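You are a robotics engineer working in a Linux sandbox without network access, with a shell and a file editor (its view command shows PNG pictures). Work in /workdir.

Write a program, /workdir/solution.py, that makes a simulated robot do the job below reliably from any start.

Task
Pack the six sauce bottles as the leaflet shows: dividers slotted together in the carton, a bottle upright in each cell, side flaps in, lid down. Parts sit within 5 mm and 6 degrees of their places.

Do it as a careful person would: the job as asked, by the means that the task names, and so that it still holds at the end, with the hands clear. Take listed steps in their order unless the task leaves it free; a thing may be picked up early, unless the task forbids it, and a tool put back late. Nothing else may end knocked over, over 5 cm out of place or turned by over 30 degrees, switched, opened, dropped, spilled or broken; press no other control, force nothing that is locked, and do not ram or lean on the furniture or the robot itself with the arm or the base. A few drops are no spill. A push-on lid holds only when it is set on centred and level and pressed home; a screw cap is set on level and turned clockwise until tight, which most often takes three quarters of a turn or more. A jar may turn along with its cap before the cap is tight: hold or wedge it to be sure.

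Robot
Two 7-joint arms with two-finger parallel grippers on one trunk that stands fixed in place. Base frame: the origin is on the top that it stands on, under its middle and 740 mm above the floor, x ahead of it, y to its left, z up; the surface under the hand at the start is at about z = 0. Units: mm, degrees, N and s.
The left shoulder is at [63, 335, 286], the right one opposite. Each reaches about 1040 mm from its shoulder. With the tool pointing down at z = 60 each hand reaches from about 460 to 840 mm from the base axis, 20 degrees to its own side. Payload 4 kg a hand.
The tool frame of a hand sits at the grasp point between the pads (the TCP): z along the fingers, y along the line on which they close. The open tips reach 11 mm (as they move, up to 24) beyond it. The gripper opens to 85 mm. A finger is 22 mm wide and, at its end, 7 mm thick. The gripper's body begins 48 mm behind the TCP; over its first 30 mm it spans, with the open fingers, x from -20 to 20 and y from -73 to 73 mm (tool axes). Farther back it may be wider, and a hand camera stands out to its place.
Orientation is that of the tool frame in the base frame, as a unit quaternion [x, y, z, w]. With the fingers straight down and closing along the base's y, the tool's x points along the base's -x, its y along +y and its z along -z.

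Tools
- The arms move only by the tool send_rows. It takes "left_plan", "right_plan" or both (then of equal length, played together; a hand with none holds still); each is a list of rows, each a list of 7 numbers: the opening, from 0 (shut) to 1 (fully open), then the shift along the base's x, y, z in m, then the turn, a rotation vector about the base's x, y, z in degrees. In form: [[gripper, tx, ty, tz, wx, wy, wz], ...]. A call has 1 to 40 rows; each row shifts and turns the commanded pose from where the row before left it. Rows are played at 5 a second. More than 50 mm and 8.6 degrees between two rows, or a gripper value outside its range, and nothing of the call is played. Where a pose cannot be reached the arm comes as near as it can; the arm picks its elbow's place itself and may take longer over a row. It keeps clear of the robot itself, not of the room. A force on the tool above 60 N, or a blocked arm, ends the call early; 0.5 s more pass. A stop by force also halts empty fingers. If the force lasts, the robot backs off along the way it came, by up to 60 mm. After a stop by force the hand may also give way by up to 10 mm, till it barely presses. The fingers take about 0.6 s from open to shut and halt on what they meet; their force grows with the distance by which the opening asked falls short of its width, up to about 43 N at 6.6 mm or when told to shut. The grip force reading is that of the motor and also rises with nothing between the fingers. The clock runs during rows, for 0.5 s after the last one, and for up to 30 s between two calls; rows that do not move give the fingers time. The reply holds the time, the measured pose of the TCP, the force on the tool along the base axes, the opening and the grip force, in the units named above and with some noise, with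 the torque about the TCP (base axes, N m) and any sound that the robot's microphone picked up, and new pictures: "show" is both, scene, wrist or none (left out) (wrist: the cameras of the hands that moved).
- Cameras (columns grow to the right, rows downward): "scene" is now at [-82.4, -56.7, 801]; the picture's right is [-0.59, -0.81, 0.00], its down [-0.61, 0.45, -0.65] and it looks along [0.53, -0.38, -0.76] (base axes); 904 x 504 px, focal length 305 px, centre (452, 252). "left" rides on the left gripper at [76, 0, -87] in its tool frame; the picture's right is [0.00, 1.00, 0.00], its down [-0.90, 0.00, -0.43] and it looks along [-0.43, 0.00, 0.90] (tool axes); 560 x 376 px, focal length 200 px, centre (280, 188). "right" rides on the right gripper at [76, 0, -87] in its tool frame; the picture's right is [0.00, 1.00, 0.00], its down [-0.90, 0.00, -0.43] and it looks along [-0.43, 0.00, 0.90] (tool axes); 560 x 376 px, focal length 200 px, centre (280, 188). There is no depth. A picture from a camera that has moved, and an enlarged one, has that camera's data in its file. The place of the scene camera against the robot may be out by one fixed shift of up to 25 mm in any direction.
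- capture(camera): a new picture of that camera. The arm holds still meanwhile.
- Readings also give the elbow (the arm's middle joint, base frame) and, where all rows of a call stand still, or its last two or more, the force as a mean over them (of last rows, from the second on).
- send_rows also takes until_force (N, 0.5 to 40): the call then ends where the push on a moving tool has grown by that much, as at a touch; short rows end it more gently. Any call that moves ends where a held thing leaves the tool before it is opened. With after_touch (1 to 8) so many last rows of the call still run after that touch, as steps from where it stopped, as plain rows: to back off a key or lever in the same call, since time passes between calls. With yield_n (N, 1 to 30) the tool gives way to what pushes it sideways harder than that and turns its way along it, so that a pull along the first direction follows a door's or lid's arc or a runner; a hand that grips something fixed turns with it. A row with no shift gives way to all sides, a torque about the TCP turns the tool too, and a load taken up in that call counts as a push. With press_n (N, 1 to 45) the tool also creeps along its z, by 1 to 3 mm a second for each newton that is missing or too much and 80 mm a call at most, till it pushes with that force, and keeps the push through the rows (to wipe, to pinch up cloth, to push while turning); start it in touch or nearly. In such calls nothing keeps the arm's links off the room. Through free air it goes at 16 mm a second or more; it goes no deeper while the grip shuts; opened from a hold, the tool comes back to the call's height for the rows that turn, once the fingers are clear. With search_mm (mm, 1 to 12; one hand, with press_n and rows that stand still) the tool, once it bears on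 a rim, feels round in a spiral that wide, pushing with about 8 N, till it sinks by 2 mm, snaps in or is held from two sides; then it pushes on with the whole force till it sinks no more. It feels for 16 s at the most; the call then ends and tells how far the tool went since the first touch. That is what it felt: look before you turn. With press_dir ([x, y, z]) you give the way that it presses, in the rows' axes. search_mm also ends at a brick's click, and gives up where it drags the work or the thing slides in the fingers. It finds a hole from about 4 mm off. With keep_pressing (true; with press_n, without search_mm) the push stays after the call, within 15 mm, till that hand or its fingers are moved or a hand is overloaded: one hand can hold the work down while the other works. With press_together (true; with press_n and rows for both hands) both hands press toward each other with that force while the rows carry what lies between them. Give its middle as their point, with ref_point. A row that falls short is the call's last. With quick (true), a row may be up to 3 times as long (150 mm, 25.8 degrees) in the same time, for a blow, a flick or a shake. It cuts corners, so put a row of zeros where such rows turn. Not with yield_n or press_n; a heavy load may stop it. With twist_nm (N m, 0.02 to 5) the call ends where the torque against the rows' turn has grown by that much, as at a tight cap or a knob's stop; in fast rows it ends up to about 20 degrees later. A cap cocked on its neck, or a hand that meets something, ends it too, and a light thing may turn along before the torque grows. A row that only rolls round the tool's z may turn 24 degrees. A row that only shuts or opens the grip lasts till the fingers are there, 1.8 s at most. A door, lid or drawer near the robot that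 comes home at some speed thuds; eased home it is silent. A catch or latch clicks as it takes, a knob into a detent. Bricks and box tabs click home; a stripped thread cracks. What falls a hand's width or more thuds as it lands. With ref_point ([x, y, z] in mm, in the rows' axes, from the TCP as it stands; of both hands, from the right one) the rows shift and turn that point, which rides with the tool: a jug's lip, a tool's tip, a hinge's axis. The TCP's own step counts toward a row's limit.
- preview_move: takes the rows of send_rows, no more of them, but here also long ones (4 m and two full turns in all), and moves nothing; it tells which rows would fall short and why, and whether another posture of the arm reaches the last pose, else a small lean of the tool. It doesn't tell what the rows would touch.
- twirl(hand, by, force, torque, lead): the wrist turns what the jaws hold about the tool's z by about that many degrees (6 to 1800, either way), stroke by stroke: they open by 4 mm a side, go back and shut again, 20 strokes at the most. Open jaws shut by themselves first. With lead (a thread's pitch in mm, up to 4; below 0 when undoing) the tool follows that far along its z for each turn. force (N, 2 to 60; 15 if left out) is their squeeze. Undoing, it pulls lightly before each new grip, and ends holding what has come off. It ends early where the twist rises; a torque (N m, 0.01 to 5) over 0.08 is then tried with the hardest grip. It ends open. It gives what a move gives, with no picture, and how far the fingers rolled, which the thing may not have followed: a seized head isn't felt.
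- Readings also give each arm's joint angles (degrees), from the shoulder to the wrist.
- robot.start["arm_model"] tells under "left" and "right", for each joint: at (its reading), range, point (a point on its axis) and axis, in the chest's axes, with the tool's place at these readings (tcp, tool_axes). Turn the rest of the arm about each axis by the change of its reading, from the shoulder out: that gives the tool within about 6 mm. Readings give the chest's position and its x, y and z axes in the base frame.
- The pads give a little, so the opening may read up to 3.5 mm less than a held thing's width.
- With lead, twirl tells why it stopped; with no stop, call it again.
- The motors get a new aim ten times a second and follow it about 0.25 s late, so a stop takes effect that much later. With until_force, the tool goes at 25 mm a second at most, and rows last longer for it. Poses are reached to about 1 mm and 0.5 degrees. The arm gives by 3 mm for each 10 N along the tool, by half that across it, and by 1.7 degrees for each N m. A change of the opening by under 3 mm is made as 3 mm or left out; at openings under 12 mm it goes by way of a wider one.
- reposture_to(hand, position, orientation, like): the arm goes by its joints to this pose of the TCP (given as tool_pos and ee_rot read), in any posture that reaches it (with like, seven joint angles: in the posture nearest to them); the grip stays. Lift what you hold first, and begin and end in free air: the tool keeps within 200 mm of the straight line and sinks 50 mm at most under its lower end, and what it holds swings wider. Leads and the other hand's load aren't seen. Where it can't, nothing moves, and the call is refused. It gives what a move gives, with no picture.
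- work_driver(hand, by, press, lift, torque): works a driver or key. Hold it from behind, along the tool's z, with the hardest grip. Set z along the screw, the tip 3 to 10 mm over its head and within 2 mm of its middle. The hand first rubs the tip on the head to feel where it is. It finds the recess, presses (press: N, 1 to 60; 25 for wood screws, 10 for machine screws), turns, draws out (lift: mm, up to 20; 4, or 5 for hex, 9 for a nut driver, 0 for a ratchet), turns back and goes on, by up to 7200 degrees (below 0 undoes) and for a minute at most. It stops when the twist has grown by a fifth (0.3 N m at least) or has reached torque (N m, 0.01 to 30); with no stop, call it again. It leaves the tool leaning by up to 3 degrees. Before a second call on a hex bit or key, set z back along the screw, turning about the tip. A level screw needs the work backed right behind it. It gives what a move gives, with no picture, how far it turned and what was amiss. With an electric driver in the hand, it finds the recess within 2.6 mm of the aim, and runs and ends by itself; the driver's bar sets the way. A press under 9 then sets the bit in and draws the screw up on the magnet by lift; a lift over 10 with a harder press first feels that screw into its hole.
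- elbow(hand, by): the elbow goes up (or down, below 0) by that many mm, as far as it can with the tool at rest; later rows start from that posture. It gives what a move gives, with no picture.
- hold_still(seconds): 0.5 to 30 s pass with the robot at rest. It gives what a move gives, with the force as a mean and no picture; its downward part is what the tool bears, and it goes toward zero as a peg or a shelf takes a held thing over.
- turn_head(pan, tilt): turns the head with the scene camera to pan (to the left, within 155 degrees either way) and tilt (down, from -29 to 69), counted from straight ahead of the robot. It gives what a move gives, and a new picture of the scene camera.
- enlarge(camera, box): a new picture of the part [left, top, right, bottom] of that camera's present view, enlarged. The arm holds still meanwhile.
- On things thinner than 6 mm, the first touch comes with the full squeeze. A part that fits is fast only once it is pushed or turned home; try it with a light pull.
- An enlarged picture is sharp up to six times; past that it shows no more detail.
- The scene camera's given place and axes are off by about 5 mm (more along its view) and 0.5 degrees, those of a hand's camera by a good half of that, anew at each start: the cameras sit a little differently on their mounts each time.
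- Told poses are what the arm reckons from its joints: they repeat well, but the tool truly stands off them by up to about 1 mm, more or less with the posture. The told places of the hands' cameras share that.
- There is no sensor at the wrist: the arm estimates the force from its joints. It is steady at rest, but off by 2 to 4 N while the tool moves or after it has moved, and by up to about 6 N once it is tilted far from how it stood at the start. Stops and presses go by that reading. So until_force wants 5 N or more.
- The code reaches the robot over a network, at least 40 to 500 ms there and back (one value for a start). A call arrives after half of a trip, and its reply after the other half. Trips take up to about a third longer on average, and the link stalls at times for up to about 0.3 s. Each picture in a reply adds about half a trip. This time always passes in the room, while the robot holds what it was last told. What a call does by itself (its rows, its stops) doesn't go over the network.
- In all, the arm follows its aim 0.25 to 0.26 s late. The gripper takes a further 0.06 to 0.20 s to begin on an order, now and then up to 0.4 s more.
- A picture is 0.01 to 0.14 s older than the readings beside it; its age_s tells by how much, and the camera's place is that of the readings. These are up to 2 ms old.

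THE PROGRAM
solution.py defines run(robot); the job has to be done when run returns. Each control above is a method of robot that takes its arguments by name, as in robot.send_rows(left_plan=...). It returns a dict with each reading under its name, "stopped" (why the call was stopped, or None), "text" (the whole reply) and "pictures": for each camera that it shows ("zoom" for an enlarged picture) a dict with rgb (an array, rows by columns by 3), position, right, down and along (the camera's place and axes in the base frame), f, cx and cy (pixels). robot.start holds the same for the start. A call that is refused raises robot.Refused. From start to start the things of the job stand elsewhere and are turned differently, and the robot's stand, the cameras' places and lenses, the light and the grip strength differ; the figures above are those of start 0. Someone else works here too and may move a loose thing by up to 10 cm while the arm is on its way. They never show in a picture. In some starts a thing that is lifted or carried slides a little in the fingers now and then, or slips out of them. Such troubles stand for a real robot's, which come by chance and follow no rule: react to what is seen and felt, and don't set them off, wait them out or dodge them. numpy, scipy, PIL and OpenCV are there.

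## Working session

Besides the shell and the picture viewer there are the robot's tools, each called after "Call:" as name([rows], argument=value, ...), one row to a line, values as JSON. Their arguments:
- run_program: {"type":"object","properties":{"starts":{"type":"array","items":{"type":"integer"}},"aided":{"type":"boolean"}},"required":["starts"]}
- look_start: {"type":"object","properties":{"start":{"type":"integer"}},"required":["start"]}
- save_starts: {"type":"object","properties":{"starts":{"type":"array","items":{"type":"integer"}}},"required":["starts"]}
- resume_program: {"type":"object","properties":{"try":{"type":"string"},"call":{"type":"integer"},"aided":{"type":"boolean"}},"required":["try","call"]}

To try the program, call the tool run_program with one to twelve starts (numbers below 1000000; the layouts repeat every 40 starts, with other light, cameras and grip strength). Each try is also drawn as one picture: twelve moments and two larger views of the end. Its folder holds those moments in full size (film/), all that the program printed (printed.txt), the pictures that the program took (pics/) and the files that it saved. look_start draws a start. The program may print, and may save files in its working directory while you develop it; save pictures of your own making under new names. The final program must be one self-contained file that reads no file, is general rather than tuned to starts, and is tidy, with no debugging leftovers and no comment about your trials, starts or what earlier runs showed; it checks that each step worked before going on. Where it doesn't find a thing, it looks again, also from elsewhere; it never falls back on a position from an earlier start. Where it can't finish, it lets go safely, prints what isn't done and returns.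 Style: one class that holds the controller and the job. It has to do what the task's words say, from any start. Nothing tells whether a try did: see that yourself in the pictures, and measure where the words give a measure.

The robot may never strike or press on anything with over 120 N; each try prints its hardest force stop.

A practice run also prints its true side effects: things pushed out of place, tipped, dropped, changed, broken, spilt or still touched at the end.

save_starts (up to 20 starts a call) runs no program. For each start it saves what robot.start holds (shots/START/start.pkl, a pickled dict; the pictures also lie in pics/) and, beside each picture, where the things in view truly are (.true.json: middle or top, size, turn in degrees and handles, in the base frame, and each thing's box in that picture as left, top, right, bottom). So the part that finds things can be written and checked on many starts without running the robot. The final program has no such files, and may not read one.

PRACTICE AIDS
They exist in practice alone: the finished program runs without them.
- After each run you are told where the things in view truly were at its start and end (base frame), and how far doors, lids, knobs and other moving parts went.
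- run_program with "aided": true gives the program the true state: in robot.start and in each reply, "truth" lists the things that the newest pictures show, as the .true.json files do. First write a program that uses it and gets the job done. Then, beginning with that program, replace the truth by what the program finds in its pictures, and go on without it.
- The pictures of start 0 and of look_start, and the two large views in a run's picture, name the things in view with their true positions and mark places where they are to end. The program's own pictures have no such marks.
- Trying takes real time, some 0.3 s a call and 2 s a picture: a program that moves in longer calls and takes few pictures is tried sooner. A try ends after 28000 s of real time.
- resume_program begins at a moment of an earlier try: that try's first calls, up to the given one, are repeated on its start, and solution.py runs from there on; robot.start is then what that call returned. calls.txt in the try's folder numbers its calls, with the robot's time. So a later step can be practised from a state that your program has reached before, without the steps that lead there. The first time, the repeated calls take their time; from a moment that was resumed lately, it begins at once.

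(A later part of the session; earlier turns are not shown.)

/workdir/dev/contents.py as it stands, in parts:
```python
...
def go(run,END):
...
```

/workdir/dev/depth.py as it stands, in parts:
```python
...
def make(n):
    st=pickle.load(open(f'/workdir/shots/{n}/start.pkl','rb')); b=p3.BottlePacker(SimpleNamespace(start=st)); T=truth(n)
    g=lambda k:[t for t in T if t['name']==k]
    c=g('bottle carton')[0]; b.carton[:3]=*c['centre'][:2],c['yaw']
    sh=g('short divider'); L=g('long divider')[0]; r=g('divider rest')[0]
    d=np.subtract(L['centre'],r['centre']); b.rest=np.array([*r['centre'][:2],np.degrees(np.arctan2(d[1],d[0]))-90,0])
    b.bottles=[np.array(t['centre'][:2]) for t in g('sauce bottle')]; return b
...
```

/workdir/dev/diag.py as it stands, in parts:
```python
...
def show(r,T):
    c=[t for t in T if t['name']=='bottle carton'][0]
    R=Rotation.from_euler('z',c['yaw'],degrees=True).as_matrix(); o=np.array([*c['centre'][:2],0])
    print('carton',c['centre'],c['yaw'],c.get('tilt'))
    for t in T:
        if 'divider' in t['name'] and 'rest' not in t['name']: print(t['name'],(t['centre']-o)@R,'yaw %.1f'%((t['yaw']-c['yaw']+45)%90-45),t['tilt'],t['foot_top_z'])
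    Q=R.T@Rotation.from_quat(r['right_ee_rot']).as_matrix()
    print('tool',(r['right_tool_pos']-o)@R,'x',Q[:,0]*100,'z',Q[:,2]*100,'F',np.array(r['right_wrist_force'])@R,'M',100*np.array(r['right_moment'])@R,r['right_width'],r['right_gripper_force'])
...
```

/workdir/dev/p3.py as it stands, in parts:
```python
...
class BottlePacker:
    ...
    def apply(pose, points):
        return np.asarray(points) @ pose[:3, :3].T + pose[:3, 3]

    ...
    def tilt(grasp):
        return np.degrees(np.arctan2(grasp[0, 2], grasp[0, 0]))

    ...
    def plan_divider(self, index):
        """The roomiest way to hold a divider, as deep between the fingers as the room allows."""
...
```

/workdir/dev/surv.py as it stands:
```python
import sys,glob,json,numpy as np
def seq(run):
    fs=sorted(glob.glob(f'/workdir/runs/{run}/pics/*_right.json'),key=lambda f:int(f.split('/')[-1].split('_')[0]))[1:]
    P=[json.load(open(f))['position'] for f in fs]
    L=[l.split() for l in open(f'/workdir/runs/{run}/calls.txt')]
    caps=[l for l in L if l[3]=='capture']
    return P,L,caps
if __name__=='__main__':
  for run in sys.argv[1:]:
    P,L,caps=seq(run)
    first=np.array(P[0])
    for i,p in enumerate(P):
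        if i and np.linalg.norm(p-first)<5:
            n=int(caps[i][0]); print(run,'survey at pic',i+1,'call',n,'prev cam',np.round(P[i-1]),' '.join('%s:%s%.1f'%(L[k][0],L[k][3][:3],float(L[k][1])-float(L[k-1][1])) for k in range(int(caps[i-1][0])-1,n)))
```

```bash
cd /workdir/dev; cat > depth2.py <<'E'
import sys,numpy as np,depth,p3,p3_v057
for n in range(int(sys.argv[1]),40,2):
    try: b=depth.make(n)
    except (IndexError,FileNotFoundError): print(n,'incomplete'); continue
    o=[]
    for i in range(3):
        b.seated=i; s=''
        for M in (p3_v057,p3):
            b.__class__=M.BottlePacker; p=b.plan_divider(i); pad=b.apply(p.grasp,[0,0,12])
            s+=' %4.1f(t%3.0f o%3.0f d%.0f)'%(p.merit,b.tilt(p.grasp),pad[0],72.5-pad[2])
        o.append('a%2.0f'%np.linalg.norm(p.aside)+s)
    print('%2d'%n,' | '.join(o),flush=True)
E
(python3 depth2.py 0 > d0.txt & python3 depth2.py 1 > d1.txt; wait); sort -n d0.txt d1.txt
```

```text
 0 a 0  3.6(t  0 o  0 d9)  3.6(t  0 o  0 d9) | a 0  6.4(t  0 o 20 d9)  6.4(t  0 o 20 d9) | a 0  7.5(t -8 o 30 d0)  7.5(t -8 o 30 d0)
1 incomplete
 2 a 0  3.6(t  0 o  0 d9)  3.6(t  0 o  0 d9) | a 0  6.4(t  0 o 20 d9)  6.4(t  0 o 20 d9) | a 0  7.5(t -8 o 30 d0)  7.5(t -8 o 30 d0)
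 3 a 0  3.6(t  0 o  0 d9)  3.6(t  0 o  0 d9) | a 0  6.3(t  0 o 20 d9)  6.3(t  0 o 20 d9) | a 0  6.3(t  0 o 30 d9)  6.3(t  0 o 30 d9)
 4 a 0  3.6(t  0 o  0 d9)  3.6(t  0 o  0 d9) | a 0  6.4(t  0 o 20 d9)  6.4(t  0 o 20 d9) | a 0  6.5(t  0 o 20 d9)  6.5(t  0 o 20 d9)
 5 a 0  3.8(t  0 o  0 d9)  3.8(t  0 o  0 d9) | a 0  6.1(t  0 o 20 d9)  6.1(t  0 o 20 d9) | a 0  6.0(t  0 o 20 d9)  6.0(t  0 o 20 d9)
 6 a 0  3.4(t  0 o  0 d9)  3.4(t  0 o  0 d9) | a 0  6.5(t  0 o-30 d9)  6.5(t  0 o-30 d9) | a22  6.4(t  0 o 20 d0)  6.4(t  0 o 20 d0)
 7 a 0  3.6(t  0 o  0 d9)  3.6(t  0 o  0 d9) | a 0  6.4(t  0 o 20 d9)  6.4(t  0 o 20 d9) | a 0  6.4(t  0 o 20 d9)  6.4(t  0 o 20 d9)
 8 a 0  3.7(t  0 o  0 d9)  3.7(t  0 o  0 d9) | a 0  6.4(t  0 o 20 d9)  6.4(t  0 o 20 d9) | a 0  6.3(t  0 o 20 d9)  6.3(t  0 o 20 d9)
 9 a 0  3.5(t  0 o  0 d9)  3.5(t  0 o  0 d9) | a 0  6.5(t  8 o-20 d6)  6.5(t  8 o-20 d6) | a 0  7.3(t  8 o-30 d0)  7.3(t  8 o-30 d0)
10 a 0  3.4(t  8 o  0 d0)  3.4(t  8 o  0 d0) | a 9  3.9(t  8 o 20 d0)  3.9(t  8 o 20 d0) | a50  0.1(t 16 o 20 d0)  0.1(t 16 o 20 d0)
11 a 0  3.5(t  0 o  0 d9)  3.5(t  0 o  0 d9) | a 0  6.6(t  0 o 20 d9)  6.6(t  0 o 20 d9) | a 0  6.5(t  0 o 20 d9)  6.5(t  0 o 20 d9)
12 a 0  3.7(t  0 o  0 d9)  3.7(t  0 o  0 d9) | a 0  6.3(t  0 o 20 d9)  6.3(t  0 o 20 d9) | a 0  6.4(t  0 o 20 d9)  6.4(t  0 o 20 d9)
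13 a 0  3.6(t  0 o  0 d9)  3.6(t  0 o  0 d9) | a 0  6.4(t  0 o 20 d9)  6.4(t  0 o 20 d9) | a 0  6.5(t  0 o 30 d9)  6.5(t  0 o 30 d9)
14 a 0  3.8(t  0 o  0 d9)  3.8(t  0 o  0 d9) | a18  6.2(t  0 o 20 d9)  6.2(t  0 o 20 d9) | a50  6.2(t  0 o 30 d9)  6.2(t  0 o 30 d9)
15 a 0  3.6(t  0 o  0 d9)  3.6(t  0 o  0 d9) | a 0  6.4(t  0 o 20 d9)  6.4(t  0 o 20 d9) | a 0  6.4(t  0 o 20 d9)  6.4(t  0 o 20 d9)
16 a 0  3.4(t  8 o  0 d6)  3.4(t  8 o  0 d6) | a12  6.5(t  0 o-30 d9)  6.5(t  0 o-30 d9) | a47 -4.2(t  0 o-30 d0) -4.2(t  0 o-30 d0)
17 a 0  2.9(t 16 o  0 d0)  2.9(t 16 o  0 d0) | a 0  4.7(t 16 o 20 d0)  4.7(t 16 o 20 d0) | a 0  5.5(t 16 o 20 d0)  5.5(t 16 o 20 d0)
18 a 0  3.6(t  8 o  0 d6)  3.6(t  8 o  0 d6) | a 0  6.4(t -8 o 20 d6)  6.4(t -8 o 20 d6) | a 0  6.4(t-16 o-20 d0)  6.4(t-16 o-20 d0)
19 a 0  4.3(t 16 o  0 d0)  4.3(t 16 o  0 d0) | a 0  5.8(t 16 o 20 d0)  5.8(t 16 o 20 d0) | a 0 -0.8(t 24 o 30 d9) -0.8(t 24 o 30 d9)
20 a 0  0.8(t 24 o  0 d0)  0.8(t 24 o  0 d0) | a 0  4.3(t 16 o 20 d0)  4.3(t 16 o 20 d0) | a 0  4.9(t 16 o 20 d0)  4.9(t 16 o 20 d0)
21 incomplete
22 a 0  3.6(t  0 o  0 d9)  3.6(t  0 o  0 d9) | a22  6.9(t  0 o 20 d3)  6.9(t  0 o 20 d3) | a50 -4.7(t  0 o-30 d3) -4.7(t  0 o-30 d3)
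23 a 0  3.5(t  0 o  0 d9)  3.5(t  0 o  0 d9) | a 0  6.5(t  0 o-30 d9)  6.5(t  0 o-30 d9) | a 0  6.8(t  0 o 20 d3)  6.8(t  0 o 20 d3)
24 a 0  3.5(t  0 o  0 d9)  3.5(t  0 o  0 d9) | a 0  6.5(t  0 o 20 d9)  6.5(t  0 o 20 d9) | a 0  6.5(t  0 o 20 d9)  6.5(t  0 o 20 d9)
25 a 0  3.6(t  0 o  0 d9)  3.6(t  0 o  0 d9) | a 9  6.8(t  0 o 20 d3)  6.8(t  0 o 20 d3) | a50 -1.4(t  0 o-30 d0) -1.4(t  0 o-30 d0)
26 a 0  3.2(t 16 o  0 d3)  3.2(t 16 o  0 d3) | a 0  6.4(t -8 o 20 d6)  6.4(t -8 o 20 d6) | a 0  6.3(t  0 o 20 d9)  6.3(t  0 o 20 d9)
27 a 0  3.7(t  0 o  0 d9)  3.7(t  0 o  0 d9) | a 0  6.3(t  0 o 20 d9)  6.3(t  0 o 20 d9) | a 0  6.4(t  0 o 20 d9)  6.4(t  0 o 20 d9)
28 a 0  3.7(t  0 o  0 d9)  3.7(t  0 o  0 d9) | a 0  6.3(t  0 o 20 d9)  6.3(t  0 o 20 d9) | a 6  6.3(t  0 o 20 d9)  6.3(t  0 o 20 d9)
29 a 0  3.7(t  0 o  0 d9)  3.7(t  0 o  0 d9) | a 0  6.0(t  0 o 20 d6)  6.0(t  0 o 20 d6) | a36  6.1(t -8 o 20 d6)  6.1(t -8 o 20 d6)
30 a 0  3.6(t  0 o  0 d9)  3.6(t  0 o  0 d9) | a 0  6.8(t  0 o 20 d3)  6.8(t  0 o 20 d3) | a 0  6.8(t  0 o 20 d3)  6.8(t  0 o 20 d3)
31 a 0  3.7(t  0 o  0 d9)  3.7(t  0 o  0 d9) | a38  6.1(t  0 o 30 d6)  6.1(t  0 o 30 d6) | a50 -15.5(t  0 o 30 d0) -15.4(t  0 o 30 d9)
32 a 0  3.8(t  0 o  0 d9)  3.8(t  0 o  0 d9) | a 0  6.2(t  0 o 20 d9)  6.2(t  0 o 20 d9) | a 0  6.2(t  0 o 20 d9)  6.2(t  0 o 20 d9)
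33 a 0  3.7(t  0 o  0 d9)  3.7(t  0 o  0 d9) | a 0  6.3(t  0 o 20 d9)  6.3(t  0 o 20 d9) | a 0  6.4(t  0 o 20 d9)  6.4(t  0 o 20 d9)
34 a 0  1.9(t 24 o  0 d0)  1.9(t 24 o  0 d0) | a 0  6.1(t  0 o 20 d6)  6.1(t  0 o 20 d6) | a36  6.1(t  0 o 30 d6)  6.1(t  0 o 30 d6)
35 a 0  3.5(t  0 o  0 d9)  3.5(t  0 o  0 d9) | a 0  6.2(t  0 o 20 d3)  6.2(t  0 o 20 d3) | a 0  4.8(t  0 o 20 d0)  4.8(t  0 o 20 d0)
36 a 0  3.5(t  0 o  0 d9)  3.5(t  0 o  0 d9) | a 0  6.4(t  0 o 20 d9)  6.4(t  0 o 20 d9) | a 0  6.3(t  0 o 20 d9)  6.3(t  0 o 20 d9)
37 incomplete
38 a 0  3.0(t 16 o  0 d3)  3.0(t 16 o  0 d3) | a 0  6.1(t  8 o 20 d0)  6.1(t  8 o 20 d0) | a 0 -0.4(t  8 o 20 d6) -0.4(t  8 o 20 d6)
39 a 0  3.8(t  0 o  0 d9)  3.8(t  0 o  0 d9) | a 0  6.3(t  0 o 20 d9)  6.3(t  0 o 20 d9) | a 0  6.3(t  0 o 20 d9)  6.3(t  0 o 20 d9)
```

```bash
cd /workdir; cp dev/p3.py solution.py; cp dev/p3.py dev/p3_v062.py; python3 -m pyflakes solution.py 2>&1 | head
```

```text
python3.13: No module named pyflakes
```

Call:
run_program(starts=[534,536,542,505,508,509,511,514,526,530,517,518])

```text
start 534: the program ran to its end; ended at 1015 s after 447 calls; force stops 0; side effects: none; picture: runs/062_start534/film.png
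truly, at the start (base frame, mm): bottle carton middle [424.0, -394.0, 57.0], turned 155.0 degrees; long divider middle [478.0, -640.0, 50.0], turned 169.0 degrees; short divider middle [487.0, -596.0, 50.0], turned 169.0 degrees; short divider middle [495.0, -552.0, 50.0], turned 169.0 degrees; sauce bottle middle [235.0, -27.0, 52.0], turned -93.0 degrees; sauce bottle middle [351.0, -54.0, 52.0], turned -126.0 degrees; sauce bottle middle [502.0, -246.0, 52.0], turned 11.0 degrees; sauce bottle middle [505.0, -73.0, 52.0], turned -5.0 degrees; sauce bottle middle [172.0, -257.0, 52.0], turned 100.0 degrees; sauce bottle middle [339.0, -227.0, 52.0], turned 6.0 degrees; bottle carton lid middle [391.0, -467.0, 169.0], turned to 112.0 degrees (shut 0.0, open 170.0); bottle carton second side flap middle [336.0, -353.0, 132.0], turned to 118.0 degrees (shut 0.0, open 170.0); bottle carton first side flap middle [513.0, -435.0, 132.0], turned to 118.0 degrees (shut 0.0, open 170.0); divider rest middle [487.0, -596.0, 12.0], turned 79.0 degrees; leaflet middle [61.0, -617.0, 133.0], turned 92.0 degrees
truly, at the end (base frame, mm): bottle carton middle [431.0, -393.0, 57.0], turned 152.0 degrees; short divider middle [456.0, -406.0, 45.0], turned -118.0 degrees; short divider middle [406.0, -380.0, 45.0], turned -118.0 degrees; sauce bottle middle [393.0, -338.0, 55.0], turned -149.0 degrees; sauce bottle middle [443.0, -368.0, 55.0], turned -109.0 degrees; sauce bottle middle [466.0, -447.0, 55.0], turned -3.0 degrees; sauce bottle middle [367.0, -390.0, 55.0], turned 99.0 degrees; sauce bottle middle [497.0, -393.0, 55.0], turned -96.0 degrees; bottle carton lid middle [431.0, -393.0, 116.0], turned to 0.0 degrees (shut 0.0, open 170.0); bottle carton first side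 flap middle [488.0, -423.0, 112.0], turned to 0.5 degrees (shut 0.0, open 170.0); bottle carton second side flap middle [374.0, -363.0, 112.0], turned to 0.5 degrees (shut 0.0, open 170.0)
truly, parts that move: bottle carton lid turns from 0 (shut) to 170 (open) degrees: 112 at the start, -0 to 134.8 on the way, 0 at the end; bottle carton second side flap turns from 0 (shut) to 170 (open) degrees: 118 at the start, 0.3 to 119.3 on the way, 0.5 at the end; bottle carton first side flap turns from 0 (shut) to 170 (open) degrees: 118 at the start, -0 to 123.2 on the way, 0.5 at the end
Setback: the fingers met something above a part
The bottles are packed, the side flaps are in and the lid is down.

start 536: the program ran to its end; ended at 981 s after 378 calls; force stops 0; side effects: none; picture: runs/062_start536/film.png
truly, at the start (base frame, mm): bottle carton middle [447.0, -572.0, 57.0], turned -110.0 degrees; long divider middle [474.0, -808.0, 50.0], turned 179.0 degrees; short divider middle [474.0, -763.0, 50.0], turned 179.0 degrees; short divider middle [474.0, -718.0, 50.0], turned 179.0 degrees; sauce bottle middle [339.0, -407.0, 52.0], turned 151.0 degrees; sauce bottle middle [388.0, -211.0, 52.0], turned -66.0 degrees; sauce bottle middle [537.0, -352.0, 52.0], turned 126.0 degrees; sauce bottle middle [297.0, -291.0, 52.0], turned 145.0 degrees; sauce bottle middle [166.0, -327.0, 52.0], turned -167.0 degrees; sauce bottle middle [431.0, -396.0, 52.0], turned 157.0 degrees; bottle carton first side flap middle [480.0, -480.0, 132.0], turned to 118.0 degrees (shut 0.0, open 170.0); bottle carton lid middle [523.0, -599.0, 169.0], turned to 112.0 degrees (shut 0.0, open 170.0); bottle carton second side flap middle [415.0, -663.0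, 132.0], turned to 118.0 degrees (shut 0.0, open 170.0); orange t-shirt middle [340.0, 86.0, 28.0], its own corners (two of the hem, then the upper outer ends) [[403.0, 68.0, 2.0], [374.0, 155.0, 2.0], [344.0, 182.0, 1.0], [384.0, 4.0, 1.0]], the middle of its top edge [240.0, 107.0, 2.0], 20% lying open
truly, at the end (base frame, mm): bottle carton middle [416.0, -533.0, 57.0], turned -118.0 degrees; sauce bottle middle [363.0, -569.0, 55.0], turned 78.0 degrees; sauce bottle middle [390.0, -520.0, 55.0], turned -110.0 degrees; sauce bottle middle [415.0, -598.0, 55.0], turned 128.0 degrees; sauce bottle middle [418.0, -468.0, 55.0], turned 162.0 degrees; sauce bottle middle [471.0, -496.0, 55.0], turned -82.0 degrees; bottle carton first side flap middle [446.0, -476.0, 112.0], turned to 0.5 degrees (shut 0.0, open 170.0); bottle carton lid middle [416.0, -533.0, 116.0], turned to 0.0 degrees (shut 0.0, open 170.0)
truly, parts that move: bottle carton first side flap turns from 0 (shut) to 170 (open) degrees: 118 at the start, 0.5 to 118.7 on the way, 0.5 at the end; bottle carton lid turns from 0 (shut) to 170 (open) degrees: 112 at the start, -0 to 134.9 on the way, 0 at the end; bottle carton second side flap turns from 0 (shut) to 170 (open) degrees: 118 at the start, 0.5 to 118.7 on the way, 0.5 at the end
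The bottles are packed, the side flaps are in and the lid is down.

start 542: the program ran to its end; ended at 865 s after 390 calls; force stops 0; side effects: none; picture: runs/062_start542/film.png
truly, at the start (base frame, mm): bottle carton middle [424.0, -504.0, 57.0], turned -149.0 degrees; long divider middle [343.0, -738.0, 50.0], turned 157.0 degrees; short divider middle [361.0, -697.0, 50.0], turned 157.0 degrees; short divider middle [378.0, -655.0, 50.0], turned 157.0 degrees; sauce bottle middle [380.0, -314.0, 52.0], turned 77.0 degrees; sauce bottle middle [483.0, -82.0, 52.0], turned -92.0 degrees; sauce bottle middle [493.0, -277.0, 52.0], turned -111.0 degrees; sauce bottle middle [416.0, -202.0, 52.0], turned -88.0 degrees; sauce bottle middle [260.0, -233.0, 52.0], turned -110.0 degrees; sauce bottle middle [175.0, -62.0, 52.0], turned -34.0 degrees; leaflet middle [89.0, -683.0, 133.0], turned 73.0 degrees; bottle carton second side flap middle [341.0, -554.0, 132.0], turned to 118.0 degrees (shut 0.0, open 170.0); bottle carton lid middle [465.0, -572.0, 169.0], turned to 112.0 degrees (shut 0.0, open 170.0); divider rest middle [361.0, -697.0, 12.0], turned 67.0 degrees; orange t-shirt middle [340.0, 186.0, 28.0], its own corners (two of the hem, then the upper outer ends) [[403.0, 168.0, 2.0], [374.0, 255.0, 2.0], [344.0, 282.0, 1.0], [384.0, 104.0, 1.0]], the middle of its top edge [240.0, 207.0, 2.0], 20% lying open; bottle carton first side flap middle [508.0, -453.0, 132.0], turned to 118.0 degrees (shut 0.0, open 170.0)
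truly, at the end (base frame, mm): bottle carton middle [431.0, -485.0, 57.0], turned -149.0 degrees; sauce bottle middle [416.0, -461.0, 55.0], turned 63.0 degrees; sauce bottle middle [496.0, -480.0, 55.0], turned -77.0 degrees; sauce bottle middle [398.0, -540.0, 55.0], turned -156.0 degrees; sauce bottle middle [367.0, -491.0, 55.0], turned -42.0 degrees; bottle carton lid middle [431.0, -485.0, 116.0], turned to 0.0 degrees (shut 0.0, open 170.0)
truly, parts that move: bottle carton second side flap turns from 0 (shut) to 170 (open) degrees: 118 at the start, 0.5 to 118.3 on the way, 0.5 at the end; bottle carton lid turns from 0 (shut) to 170 (open) degrees: 112 at the start, -0 to 134.6 on the way, 0 at the end; bottle carton first side flap turns from 0 (shut) to 170 (open) degrees: 118 at the start, 0 to 118.3 on the way, 0.5 at the end
The bottles are packed, the side flaps are in and the lid is down.

start 505: the program ran to its end; ended at 904 s after 379 calls; force stops 0; side effects: none; picture: runs/062_start505/film.png
truly, at the start (base frame, mm): bottle carton middle [267.0, -539.0, 57.0], turned -163.0 degrees; long divider middle [266.0, -780.0, 50.0], turned 179.0 degrees; short divider middle [267.0, -735.0, 50.0], turned 179.0 degrees; short divider middle [267.0, -690.0, 50.0], turned 179.0 degrees; sauce bottle middle [379.0, -301.0, 52.0], turned -132.0 degrees; sauce bottle middle [314.0, -106.0, 52.0], turned -119.0 degrees; sauce bottle middle [327.0, -209.0, 52.0], turned -77.0 degrees; sauce bottle middle [169.0, -309.0, 52.0], turned 172.0 degrees; sauce bottle middle [166.0, -232.0, 52.0], turned -130.0 degrees; sauce bottle middle [194.0, -74.0, 52.0], turned 163.0 degrees; bottle carton second side flap middle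 [173.0, -567.0, 132.0], turned to 118.0 degrees (shut 0.0, open 170.0); leaflet middle [-31.0, -655.0, 133.0], turned 108.0 degrees; bottle carton lid middle [290.0, -615.0, 169.0], turned to 112.0 degrees (shut 0.0, open 170.0); bottle carton first side flap middle [360.0, -511.0, 132.0], turned to 118.0 degrees (shut 0.0, open 170.0); divider rest middle [267.0, -735.0, 12.0], turned 89.0 degrees
truly, at the end (base frame, mm): bottle carton middle [275.0, -519.0, 57.0], turned -164.0 degrees; sauce bottle middle [229.0, -563.0, 55.0], turned -162.0 degrees; sauce bottle middle [338.0, -530.0, 55.0], turned 166.0 degrees; sauce bottle middle [212.0, -505.0, 55.0], turned 118.0 degrees; bottle carton lid middle [275.0, -519.0, 116.0], turned to 0.0 degrees (shut 0.0, open 170.0)
truly, parts that move: bottle carton second side flap turns from 0 (shut) to 170 (open) degrees: 118 at the start, 0.3 to 118.7 on the way, 0.5 at the end; bottle carton lid turns from 0 (shut) to 170 (open) degrees: 112 at the start, -0 to 134.8 on the way, 0 at the end; bottle carton first side flap turns from 0 (shut) to 170 (open) degrees: 118 at the start, 0 to 118.7 on the way, 0.5 at the end
The bottles are packed, the side flaps are in and the lid is down.

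start 508: the program ran to its end; ended at 883 s after 404 calls; force stops 0; side effects: none; picture: runs/062_start508/film.png
truly, at the start (base frame, mm): bottle carton middle [438.0, -611.0, 57.0], turned 106.0 degrees; long divider middle [215.0, -772.0, 50.0], turned 146.0 degrees; short divider middle [240.0, -735.0, 50.0], turned 146.0 degrees; short divider middle [265.0, -697.0, 50.0], turned 146.0 degrees; sauce bottle middle [201.0, -588.0, 52.0], turned -111.0 degrees; sauce bottle middle [482.0, -197.0, 52.0], turned -63.0 degrees; sauce bottle middle [381.0, -362.0, 52.0], turned -164.0 degrees; sauce bottle middle [223.0, -489.0, 52.0], turned 148.0 degrees; sauce bottle middle [210.0, -383.0, 52.0], turned 76.0 degrees; sauce bottle middle [290.0, -99.0, 52.0], turned 92.0 degrees; leaflet middle [-30.0, -635.0, 133.0], turned 92.0 degrees; divider rest middle [240.0, -735.0, 12.0], turned 56.0 degrees; bottle carton lid middle [361.0, -632.0, 169.0], turned to 112.0 degrees (shut 0.0, open 170.0); orange t-shirt middle [290.0, 136.0, 28.0], its own corners (two of the hem, then the upper outer ends) [[353.0, 118.0, 2.0], [324.0, 205.0, 2.0], [294.0, 232.0, 1.0], [334.0, 54.0, 1.0]], the middle of its top edge [190.0, 157.0, 2.0], 20% lying open; bottle carton first side flap middle [464.0, -704.0, 132.0], turned to 118.0 degrees (shut 0.0, open 170.0)
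truly, at the end (base frame, mm): bottle carton middle [451.0, -611.0, 57.0], turned 106.0 degrees; sauce bottle middle [406.0, -562.0, 55.0], turned 148.0 degrees; sauce bottle middle [495.0, -658.0, 55.0], turned 88.0 degrees; bottle carton second side flap middle [434.0, -548.0, 112.0], turned to 0.5 degrees (shut 0.0, open 170.0); bottle carton lid middle [451.0, -611.0, 116.0], turned to 0.0 degrees (shut 0.0, open 170.0)
truly, parts that move: bottle carton lid turns from 0 (shut) to 170 (open) degrees: 112 at the start, -0 to 135 on the way, 0 at the end; bottle carton first side flap turns from 0 (shut) to 170 (open) degrees: 118 at the start, 0.4 to 119.2 on the way, 0.5 at the end; bottle carton second side flap turns from 0 (shut) to 170 (open) degrees: 118 at the start, 0.5 to 118.8 on the way, 0.5 at the end
The bottles are packed, the side flaps are in and the lid is down.

start 509: the program ran to its end; ended at 902 s after 408 calls; force stops 0; side effects: none; picture: runs/062_start509/film.png
truly, at the start (base frame, mm): bottle carton middle [275.0, -603.0, 57.0], turned -93.0 degrees; long divider middle [377.0, -843.0, 50.0], turned -171.0 degrees; short divider middle [370.0, -799.0, 50.0], turned -171.0 degrees; short divider middle [364.0, -754.0, 50.0], turned -171.0 degrees; sauce bottle middle [499.0, -163.0, 52.0], turned -52.0 degrees; sauce bottle middle [345.0, -394.0, 52.0], turned -133.0 degrees; sauce bottle middle [468.0, -353.0, 52.0], turned 131.0 degrees; sauce bottle middle [493.0, -544.0, 52.0], turned 142.0 degrees; sauce bottle middle [289.0, -221.0, 52.0], turned 113.0 degrees; sauce bottle middle [551.0, -343.0, 52.0], turned -92.0 degrees; bottle carton second side flap middle [270.0, -700.0, 132.0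], turned to 118.0 degrees (shut 0.0, open 170.0); bottle carton lid middle [354.0, -607.0, 169.0], turned to 112.0 degrees (shut 0.0, open 170.0); bottle carton first side flap middle [279.0, -506.0, 132.0], turned to 118.0 degrees (shut 0.0, open 170.0); leaflet middle [53.0, -761.0, 133.0], turned 98.0 degrees; orange t-shirt middle [340.0, 86.0, 28.0], its own corners (two of the hem, then the upper outer ends) [[403.0, 68.0, 2.0], [374.0, 155.0, 2.0], [344.0, 182.0, 1.0], [384.0, 4.0, 1.0]], the middle of its top edge [240.0, 107.0, 2.0], 20% lying open; divider rest middle [370.0, -799.0, 12.0], turned 99.0 degrees
truly, at the end (base frame, mm): bottle carton middle [268.0, -604.0, 57.0], turned -93.0 degrees; sauce bottle middle [244.0, -543.0, 55.0], turned 170.0 degrees; sauce bottle middle [236.0, -660.0, 55.0], turned 178.0 degrees; sauce bottle middle [239.0, -602.0, 55.0], turned 82.0 degrees; sauce bottle middle [297.0, -661.0, 55.0], turned -27.0 degrees; bottle carton lid middle [268.0, -604.0, 116.0], turned to 0.0 degrees (shut 0.0, open 170.0)
truly, parts that move: bottle carton second side flap turns from 0 (shut) to 170 (open) degrees: 118 at the start, 0 to 170 on the way, 0.5 at the end; bottle carton lid turns from 0 (shut) to 170 (open) degrees: 112 at the start, -0 to 134.7 on the way, 0 at the end; bottle carton first side flap turns from 0 (shut) to 170 (open) degrees: 118 at the start, 0.5 to 119 on the way, 0.5 at the end
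Setback: a bottle is not where it should be
The bottles are packed, the side flaps are in and the lid is down.

start 511: the program ran to its end; ended at 965 s after 379 calls; force stops 0; side effects: none; picture: runs/062_start511/film.png
truly, at the start (base frame, mm): bottle carton middle [301.0, -514.0, 57.0], turned -180.0 degrees; long divider middle [318.0, -715.0, 50.0], turned 164.0 degrees; short divider middle [330.0, -672.0, 50.0], turned 164.0 degrees; sauce bottle middle [371.0, -99.0, 52.0], turned 98.0 degrees; sauce bottle middle [463.0, -301.0, 52.0], turned 64.0 degrees; sauce bottle middle [193.0, -136.0, 52.0], turned 79.0 degrees; sauce bottle middle [384.0, -307.0, 52.0], turned 49.0 degrees; sauce bottle middle [184.0, -318.0, 52.0], turned -18.0 degrees; sauce bottle middle [281.0, -232.0, 52.0], turned -50.0 degrees; bottle carton lid middle [302.0, -594.0, 169.0], turned to 112.0 degrees (shut 0.0, open 170.0); bottle carton first side flap middle [399.0, -514.0, 132.0], turned to 118.0 degrees (shut 0.0, open 170.0); bottle carton second side flap middle [204.0, -515.0, 132.0], turned to 118.0 degrees (shut 0.0, open 170.0); divider rest middle [330.0, -672.0, 12.0], turned 74.0 degrees
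truly, at the end (base frame, mm): bottle carton middle [307.0, -471.0, 57.0], turned -179.0 degrees; sauce bottle middle [251.0, -501.0, 55.0], turned 5.0 degrees; sauce bottle middle [365.0, -499.0, 55.0], turned 80.0 degrees; sauce bottle middle [249.0, -443.0, 55.0], turned 19.0 degrees; sauce bottle middle [308.0, -444.0, 55.0], turned -125.0 degrees; bottle carton first side flap middle [371.0, -470.0, 112.0], turned to 0.5 degrees (shut 0.0, open 170.0); bottle carton lid middle [307.0, -471.0, 116.0], turned to 0.0 degrees (shut 0.0, open 170.0); bottle carton second side flap middle [242.0, -471.0, 112.0], turned to 0.5 degrees (shut 0.0, open 170.0)
truly, parts that move: bottle carton lid turns from 0 (shut) to 170 (open) degrees: 112 at the start, -0 to 135 on the way, 0 at the end; bottle carton first side flap turns from 0 (shut) to 170 (open) degrees: 118 at the start, -0 to 118.7 on the way, 0.5 at the end; bottle carton second side flap turns from 0 (shut) to 170 (open) degrees: 118 at the start, 0.5 to 118.7 on the way, 0.5 at the end
The bottles are packed, the side flaps are in and the lid is down.

start 514: the program ran to its end; ended at 798 s after 370 calls; force stops 0; side effects: none; picture: runs/062_start514/film.png
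truly, at the start (base frame, mm): bottle carton middle [479.0, -286.0, 57.0], turned -141.0 degrees; long divider middle [726.0, -400.0, 50.0], turned -119.0 degrees; short divider middle [686.0, -378.0, 50.0], turned -119.0 degrees; short divider middle [647.0, -356.0, 50.0], turned -119.0 degrees; sauce bottle middle [211.0, 66.0, 52.0], turned -136.0 degrees; sauce bottle middle [275.0, -12.0, 52.0], turned 108.0 degrees; sauce bottle middle [537.0, -128.0, 52.0], turned -102.0 degrees; sauce bottle middle [393.0, -7.0, 52.0], turned 126.0 degrees; sauce bottle middle [330.0, -268.0, 52.0], turned 133.0 degrees; sauce bottle middle [187.0, -73.0, 52.0], turned -72.0 degrees; leaflet middle [422.0, -616.0, 133.0], turned 147.0 degrees; bottle carton lid middle [529.0, -348.0, 169.0], turned to 112.0 degrees (shut 0.0, open 170.0); bottle carton second side flap middle [403.0, -347.0, 132.0], turned to 118.0 degrees (shut 0.0, open 170.0); bottle carton first side flap middle [554.0, -224.0, 132.0], turned to 118.0 degrees (shut 0.0, open 170.0); divider rest middle [686.0, -378.0, 12.0], turned 151.0 degrees
truly, at the end (base frame, mm): bottle carton middle [473.0, -276.0, 57.0], turned -139.0 degrees; long divider middle [473.0, -276.0, 45.0], turned -139.0 degrees; short divider middle [495.0, -257.0, 45.0], turned 131.0 degrees; short divider middle [451.0, -294.0, 45.0], turned 131.0 degrees; sauce bottle middle [453.0, -254.0, 55.0], turned 28.0 degrees; sauce bottle middle [537.0, -259.0, 55.0], turned -48.0 degrees; sauce bottle middle [450.0, -335.0, 55.0], turned -88.0 degrees; sauce bottle middle [493.0, -299.0, 55.0], turned -96.0 degrees; bottle carton second side flap middle [424.0, -318.0, 112.0], turned to 0.5 degrees (shut 0.0, open 170.0); bottle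 carton lid middle [473.0, -276.0, 116.0], turned to 0.0 degrees (shut 0.0, open 170.0); leaflet middle [422.0, -616.0, 133.0], turned 147.0 degrees
truly, parts that move: bottle carton lid turns from 0 (shut) to 170 (open) degrees: 112 at the start, -0 to 134.6 on the way, 0 at the end; bottle carton second side flap turns from 0 (shut) to 170 (open) degrees: 118 at the start, 0.5 to 118.8 on the way, 0.5 at the end; bottle carton first side flap turns from 0 (shut) to 170 (open) degrees: 118 at the start, 0.5 to 118.7 on the way, 0.5 at the end
The bottles are packed, the side flaps are in and the lid is down.

start 526: the program ran to its end; ended at 918 s after 380 calls; force stops 0; side effects: none; picture: runs/062_start526/film.png
truly, at the start (base frame, mm): bottle carton middle [388.0, -383.0, 57.0], turned -100.0 degrees; long divider middle [430.0, -637.0, 50.0], turned 149.0 degrees; short divider middle [453.0, -599.0, 50.0], turned 149.0 degrees; short divider middle [476.0, -560.0, 50.0], turned 149.0 degrees; sauce bottle middle [438.0, -219.0, 52.0], turned 153.0 degrees; sauce bottle middle [170.0, -269.0, 52.0], turned 145.0 degrees; sauce bottle middle [520.0, -301.0, 52.0], turned 138.0 degrees; sauce bottle middle [345.0, -174.0, 52.0], turned -17.0 degrees; sauce bottle middle [291.0, -578.0, 52.0], turned -110.0 degrees; sauce bottle middle [277.0, -73.0, 52.0], turned -73.0 degrees; bottle carton second side flap middle [371.0, -479.0, 132.0], turned to 118.0 degrees (shut 0.0, open 170.0); bottle carton lid middle [467.0, -397.0, 169.0], turned to 112.0 degrees (shut 0.0, open 170.0); bottle carton first side flap middle [405.0, -287.0, 132.0], turned to 118.0 degrees (shut 0.0, open 170.0); divider rest middle [453.0, -599.0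, 12.0], turned 59.0 degrees; leaflet middle [104.0, -650.0, 133.0], turned 101.0 degrees; orange t-shirt middle [340.0, 186.0, 28.0], its own corners (two of the hem, then the upper outer ends) [[403.0, 168.0, 2.0], [374.0, 255.0, 2.0], [344.0, 282.0, 1.0], [384.0, 104.0, 1.0]], the middle of its top edge [240.0, 207.0, 2.0], 20% lying open
truly, at the end (base frame, mm): bottle carton middle [382.0, -385.0, 57.0], turned -100.0 degrees; sauce bottle middle [421.0, -336.0, 55.0], turned -99.0 degrees; sauce bottle middle [402.0, -447.0, 55.0], turned -173.0 degrees; sauce bottle middle [366.0, -324.0, 55.0], turned 2.0 degrees; bottle carton lid middle [382.0, -385.0, 116.0], turned to 0.0 degrees (shut 0.0, open 170.0); bottle carton first side flap middle [394.0, -322.0, 112.0], turned to 0.5 degrees (shut 0.0, open 170.0)
truly, parts that move: bottle carton second side flap turns from 0 (shut) to 170 (open) degrees: 118 at the start, -0 to 118.6 on the way, 0.5 at the end; bottle carton lid turns from 0 (shut) to 170 (open) degrees: 112 at the start, -0 to 135.3 on the way, 0 at the end; bottle carton first side flap turns from 0 (shut) to 170 (open) degrees: 118 at the start, 0.4 to 118.6 on the way, 0.5 at the end
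The bottles are packed, the side flaps are in and the lid is down.

start 530: the program ran to its end; ended at 887 s after 383 calls; force stops 0; side effects: none; picture: runs/062_start530/film.png
truly, at the start (base frame, mm): bottle carton middle [257.0, -418.0, 57.0], turned -99.0 degrees; long divider middle [367.0, -649.0, 50.0], turned -173.0 degrees; short divider middle [362.0, -605.0, 50.0], turned -173.0 degrees; short divider middle [357.0, -560.0, 50.0], turned -173.0 degrees; sauce bottle middle [542.0, -394.0, 52.0], turned 114.0 degrees; sauce bottle middle [505.0, -289.0, 52.0], turned 145.0 degrees; sauce bottle middle [468.0, -482.0, 52.0], turned -8.0 degrees; sauce bottle middle [425.0, -94.0, 52.0], turned 45.0 degrees; sauce bottle middle [174.0, -241.0, 52.0], turned -25.0 degrees; sauce bottle middle [427.0, -237.0, 52.0], turned 93.0 degrees; bottle carton lid middle [336.0, -430.0, 169.0], turned to 112.0 degrees (shut 0.0, open 170.0); bottle carton second side flap middle [242.0, -514.0, 132.0], turned to 118.0 degrees (shut 0.0, open 170.0); divider rest middle [362.0, -605.0, 12.0], turned 97.0 degrees; bottle carton first side flap middle [272.0, -322.0, 132.0], turned to 118.0 degrees (shut 0.0, open 170.0); orange t-shirt middle [340.0, 186.0, 28.0], its own corners (two of the hem, then the upper outer ends) [[403.0, 168.0, 2.0], [374.0, 255.0, 2.0], [344.0, 282.0, 1.0], [384.0, 104.0, 1.0]], the middle of its top edge [240.0, 207.0, 2.0], 20% lying open; leaflet middle [36.0, -623.0, 133.0], turned 87.0 degrees
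truly, at the end (base frame, mm): bottle carton middle [253.0, -402.0, 57.0], turned -106.0 degrees; long divider middle [253.0, -402.0, 45.0], turned -106.0 degrees; short divider middle [245.0, -429.0, 45.0], turned 164.0 degrees; sauce bottle middle [266.0, -465.0, 55.0], turned 53.0 degrees; sauce bottle middle [297.0, -354.0, 55.0], turned 85.0 degrees; sauce bottle middle [210.0, -451.0, 55.0], turned -39.0 degrees; sauce bottle middle [223.0, -396.0, 55.0], turned 45.0 degrees; sauce bottle middle [281.0, -411.0, 55.0], turned -117.0 degrees; bottle carton lid middle [253.0, -402.0, 116.0], turned to 0.0 degrees (shut 0.0, open 170.0); bottle carton first side flap middle [270.0, -340.0, 112.0], turned to 0.5 degrees (shut 0.0, open 170.0)
truly, parts that move: bottle carton lid turns from 0 (shut) to 170 (open) degrees: 112 at the start, -0 to 134.9 on the way, 0 at the end; bottle carton second side flap turns from 0 (shut) to 170 (open) degrees: 118 at the start, 0.5 to 118.6 on the way, 0.5 at the end; bottle carton first side flap turns from 0 (shut) to 170 (open) degrees: 118 at the start, 0.1 to 132.4 on the way, 0.5 at the end
The bottles are packed, the side flaps are in and the lid is down.

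start 517: the program ran to its end; ended at 961 s after 378 calls; force stops 0; side effects: none; picture: runs/062_start517/film.png
truly, at the start (base frame, mm): bottle carton middle [348.0, -581.0, 57.0], turned -178.0 degrees; long divider middle [374.0, -786.0, 50.0], turned -159.0 degrees; short divider middle [358.0, -744.0, 50.0], turned -159.0 degrees; short divider middle [343.0, -702.0, 50.0], turned -159.0 degrees; sauce bottle middle [500.0, -535.0, 52.0], turned -93.0 degrees; sauce bottle middle [300.0, -330.0, 52.0], turned 56.0 degrees; sauce bottle middle [154.0, -237.0, 52.0], turned 54.0 degrees; sauce bottle middle [194.0, -71.0, 52.0], turned -69.0 degrees; sauce bottle middle [462.0, -388.0, 52.0], turned -74.0 degrees; sauce bottle middle [365.0, -145.0, 52.0], turned -55.0 degrees; bottle carton second side flap middle [250.0, -584.0, 132.0], turned to 118.0 degrees (shut 0.0, open 170.0); bottle carton lid middle [350.0, -661.0, 169.0], turned to 112.0 degrees (shut 0.0, open 170.0); leaflet middle [74.0, -638.0, 133.0], turned 97.0 degrees; bottle carton first side flap middle [445.0, -578.0, 132.0], turned to 118.0 degrees (shut 0.0, open 170.0); divider rest middle [358.0, -744.0, 12.0], turned 111.0 degrees; orange t-shirt middle [290.0, 136.0, 28.0], its own corners (two of the hem, then the upper outer ends) [[353.0, 118.0, 2.0], [324.0, 205.0, 2.0], [294.0, 232.0, 1.0], [334.0, 54.0, 1.0]], the middle of its top edge [190.0, 157.0, 2.0], 20% lying open
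truly, at the end (base frame, mm): bottle carton middle [348.0, -541.0, 57.0], turned -179.0 degrees; sauce bottle middle [408.0, -569.0, 55.0], turned 13.0 degrees; sauce bottle middle [405.0, -511.0, 55.0], turned 27.0 degrees; sauce bottle middle [292.0, -570.0, 55.0], turned -118.0 degrees; sauce bottle middle [290.0, -514.0, 55.0], turned -53.0 degrees; bottle carton lid middle [348.0, -541.0, 116.0], turned to 0.0 degrees (shut 0.0, open 170.0)
truly, parts that move: bottle carton second side flap turns from 0 (shut) to 170 (open) degrees: 118 at the start, 0.5 to 118.8 on the way, 0.5 at the end; bottle carton lid turns from 0 (shut) to 170 (open) degrees: 112 at the start, -0 to 135.2 on the way, 0 at the end; bottle carton first side flap turns from 0 (shut) to 170 (open) degrees: 118 at the start, -0 to 118.8 on the way, 0.5 at the end
The bottles are packed, the side flaps are in and the lid is down.

start 518: the program ran to its end; ended at 990 s after 413 calls; force stops 0; side effects: none; picture: runs/062_start518/film.png
truly, at the start (base frame, mm): bottle carton middle [277.0, -315.0, 57.0], turned -94.0 degrees; long divider middle [274.0, -575.0, 50.0], turned 167.0 degrees; short divider middle [284.0, -531.0, 50.0], turned 167.0 degrees; short divider middle [295.0, -487.0, 50.0], turned 167.0 degrees; sauce bottle middle [395.0, -454.0, 52.0], turned 160.0 degrees; sauce bottle middle [441.0, -358.0, 52.0], turned 15.0 degrees; sauce bottle middle [348.0, 16.0, 52.0], turned 24.0 degrees; sauce bottle middle [405.0, -82.0, 52.0], turned 20.0 degrees; sauce bottle middle [134.0, -255.0, 52.0], turned 124.0 degrees; sauce bottle middle [299.0, -118.0, 52.0], turned -131.0 degrees; bottle carton first side flap middle [284.0,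 -218.0, 132.0], turned to 118.0 degrees (shut 0.0, open 170.0); bottle carton lid middle [357.0, -321.0, 169.0], turned to 112.0 degrees (shut 0.0, open 170.0); bottle carton second side flap middle [270.0, -412.0, 132.0], turned to 118.0 degrees (shut 0.0, open 170.0); divider rest middle [284.0, -531.0, 12.0], turned 77.0 degrees; leaflet middle [71.0, -651.0, 133.0], turned 89.0 degrees; orange t-shirt middle [290.0, 236.0, 28.0], its own corners (two of the hem, then the upper outer ends) [[353.0, 218.0, 2.0], [324.0, 305.0, 2.0], [294.0, 332.0, 1.0], [334.0, 154.0, 1.0]], the middle of its top edge [190.0, 257.0, 2.0], 20% lying open
truly, at the end (base frame, mm): bottle carton middle [263.0, -296.0, 57.0], turned -90.0 degrees; sauce bottle middle [235.0, -296.0, 55.0], turned -125.0 degrees; sauce bottle middle [236.0, -354.0, 55.0], turned 135.0 degrees; sauce bottle middle [293.0, -351.0, 55.0], turned -157.0 degrees; sauce bottle middle [293.0, -238.0, 55.0], turned -37.0 degrees; sauce bottle middle [293.0, -296.0, 55.0], turned -10.0 degrees; bottle carton lid middle [263.0, -296.0, 116.0], turned to 0.0 degrees (shut 0.0, open 170.0)
truly, parts that move: bottle carton first side flap turns from 0 (shut) to 170 (open) degrees: 118 at the start, 0.5 to 118.6 on the way, 0.5 at the end; bottle carton lid turns from 0 (shut) to 170 (open) degrees: 112 at the start, -0 to 134.9 on the way, 0 at the end; bottle carton second side flap turns from 0 (shut) to 170 (open) degrees: 118 at the start, 0.5 to 122 on the way, 0.5 at the end
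The bottles are packed, the side flaps are in and the lid is down.
```

```bash
cd /workdir/dev; python3 surv.py 062_start534 062_start509; python3 -c "
import contents,meas
contents.go('062',{534:(431,-393,152),536:(416,-533,-118),542:(431,-485,-149),505:(275,-519,-164),508:(451,-611,106),509:(268,-604,-93),511:(307,-471,-179),514:(473,-276,-139),526:(382,-385,-100),530:(253,-402,-106),517:(348,-541,-179),518:(263,-296,-90)})
meas.show({
534:((431,-393,152),[(393,-338),(443,-368),(466,-447),(367,-390),(497,-393)],[(456,-406,-118),(406,-380,-118)]),
536:((416,-533,-118),[(363,-569),(390,-520),(415,-598),(418,-468),(471,-496)],[]),
542:((431,-485,-149),[(416,-461),(496,-480),(398,-540),(367,-491)],[]),
505:((275,-519,-164),[(229,-563),(338,-530),(212,-505)],[]),
508:((451,-611,106),[(406,-562),(495,-658)],[]),
509:((268,-604,-93),[(244,-543),(236,-660),(239,-602),(297,-661)],[]),
511:((307,-471,-179),[(251,-501),(365,-499),(249,-443),(308,-444)],[]),
514:((473,-276,-139),[(453,-254),(537,-259),(450,-335),(493,-299)],[(473,-276,-139),(495,-257,131),(451,-294,131)]),
526:((382,-385,-100),[(421,-336),(402,-447),(366,-324)],[]),
530:((253,-402,-106),[(266,-465),(297,-354),(210,-451),(223,-396),(281,-411)],[(253,-402,-106),(245,-429,164)]),
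517:((348,-541,-179),[(408,-569),(405,-511),(292,-570),(290,-514)],[]),
518:((263,-296,-90),[(235,-296),(236,-354),(293,-351),(293,-238),(293,-296)],[])})
"
```

```text
062_start534 survey at pic 70 call 268 prev cam [ 464. -454.  420.] 259:cap0.2 260:sen1.6 261:sen1.4 262:sen1.6 263:sen1.3 264:sen1.0 265:sen1.9 266:rep10.4 267:sen1.3 268:cap0.1
062_start509 survey at pic 64 call 246 prev cam [ 177. -653.  296.] 243:cap0.1 244:rep7.9 245:sen1.2 246:cap0.1
534 fit 0.85 bottles 1.8 2.5 1.1 2.1 2.1 1.1 skews 0 0
536 fit 0.90 bottles 2.1 0.7 2.1 1.0 1.6 0.5 skews 1 -1
542 fit 0.87 bottles 0.0 1.8 1.6 2.1 1.6 0.5 skews 0 -1
505 fit 0.93 bottles 1.0 3.4 0.5 2.5 2.1 1.6 skews 1 0
508 fit 0.94 bottles 2.7 1.0 1.6 1.6 1.5 1.0 skews 1 0
509 fit 0.85 bottles 1.1 3.9 1.0 2.1 1.0 1.0 skews 0 -1
511 fit 0.94 bottles 0.5 2.5 2.0 2.1 0.7 2.2 skews 1 0
514 fit 0.93 bottles 1.6 3.2 1.0 1.1 1.6 1.0 skews 0 0
526 fit 0.91 bottles 2.5 1.8 2.5 1.1 3.5 0.5 skews 0 -1
530 fit 0.89 bottles 0.5 1.6 1.0 1.4 1.1 1.8 skews 1 0
517 fit 0.94 bottles 1.1 2.8 1.4 0.7 2.1 1.4 skews 0 0
518 fit 0.90 bottles 1.4 2.5 1.6 1.1 1.8 0.7 skews 1 -2
534 bottles 2.2 1.7 2.8 1.6 2.0 | dividers 0.9mm/0deg 0.9mm/0deg
536 bottles 1.6 0.7 0.6 0.4 2.2 | dividers
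542 bottles 0.9 0.3 1.8 1.2 | dividers
505 bottles 1.8 1.2 2.2 | dividers
508 bottles 1.7 0.8 | dividers
509 bottles 2.5 0.4 0.5 3.9 | dividers
511 bottles 1.5 0.5 0.5 2.5 | dividers
514 bottles 1.0 1.5 2.0 1.5 | dividers 0.0mm/0deg 0.1mm/0deg 1.0mm/0deg
526 bottles 3.1 1.5 2.7 | dividers
530 bottles 1.3 0.3 1.5 2.9 1.0 | dividers 0.0mm/0deg 0.9mm/0deg
517 bottles 1.5 0.5 1.8 1.1 | dividers
518 bottles 1.0 2.0 3.2 1.0 1.0 | dividers
```

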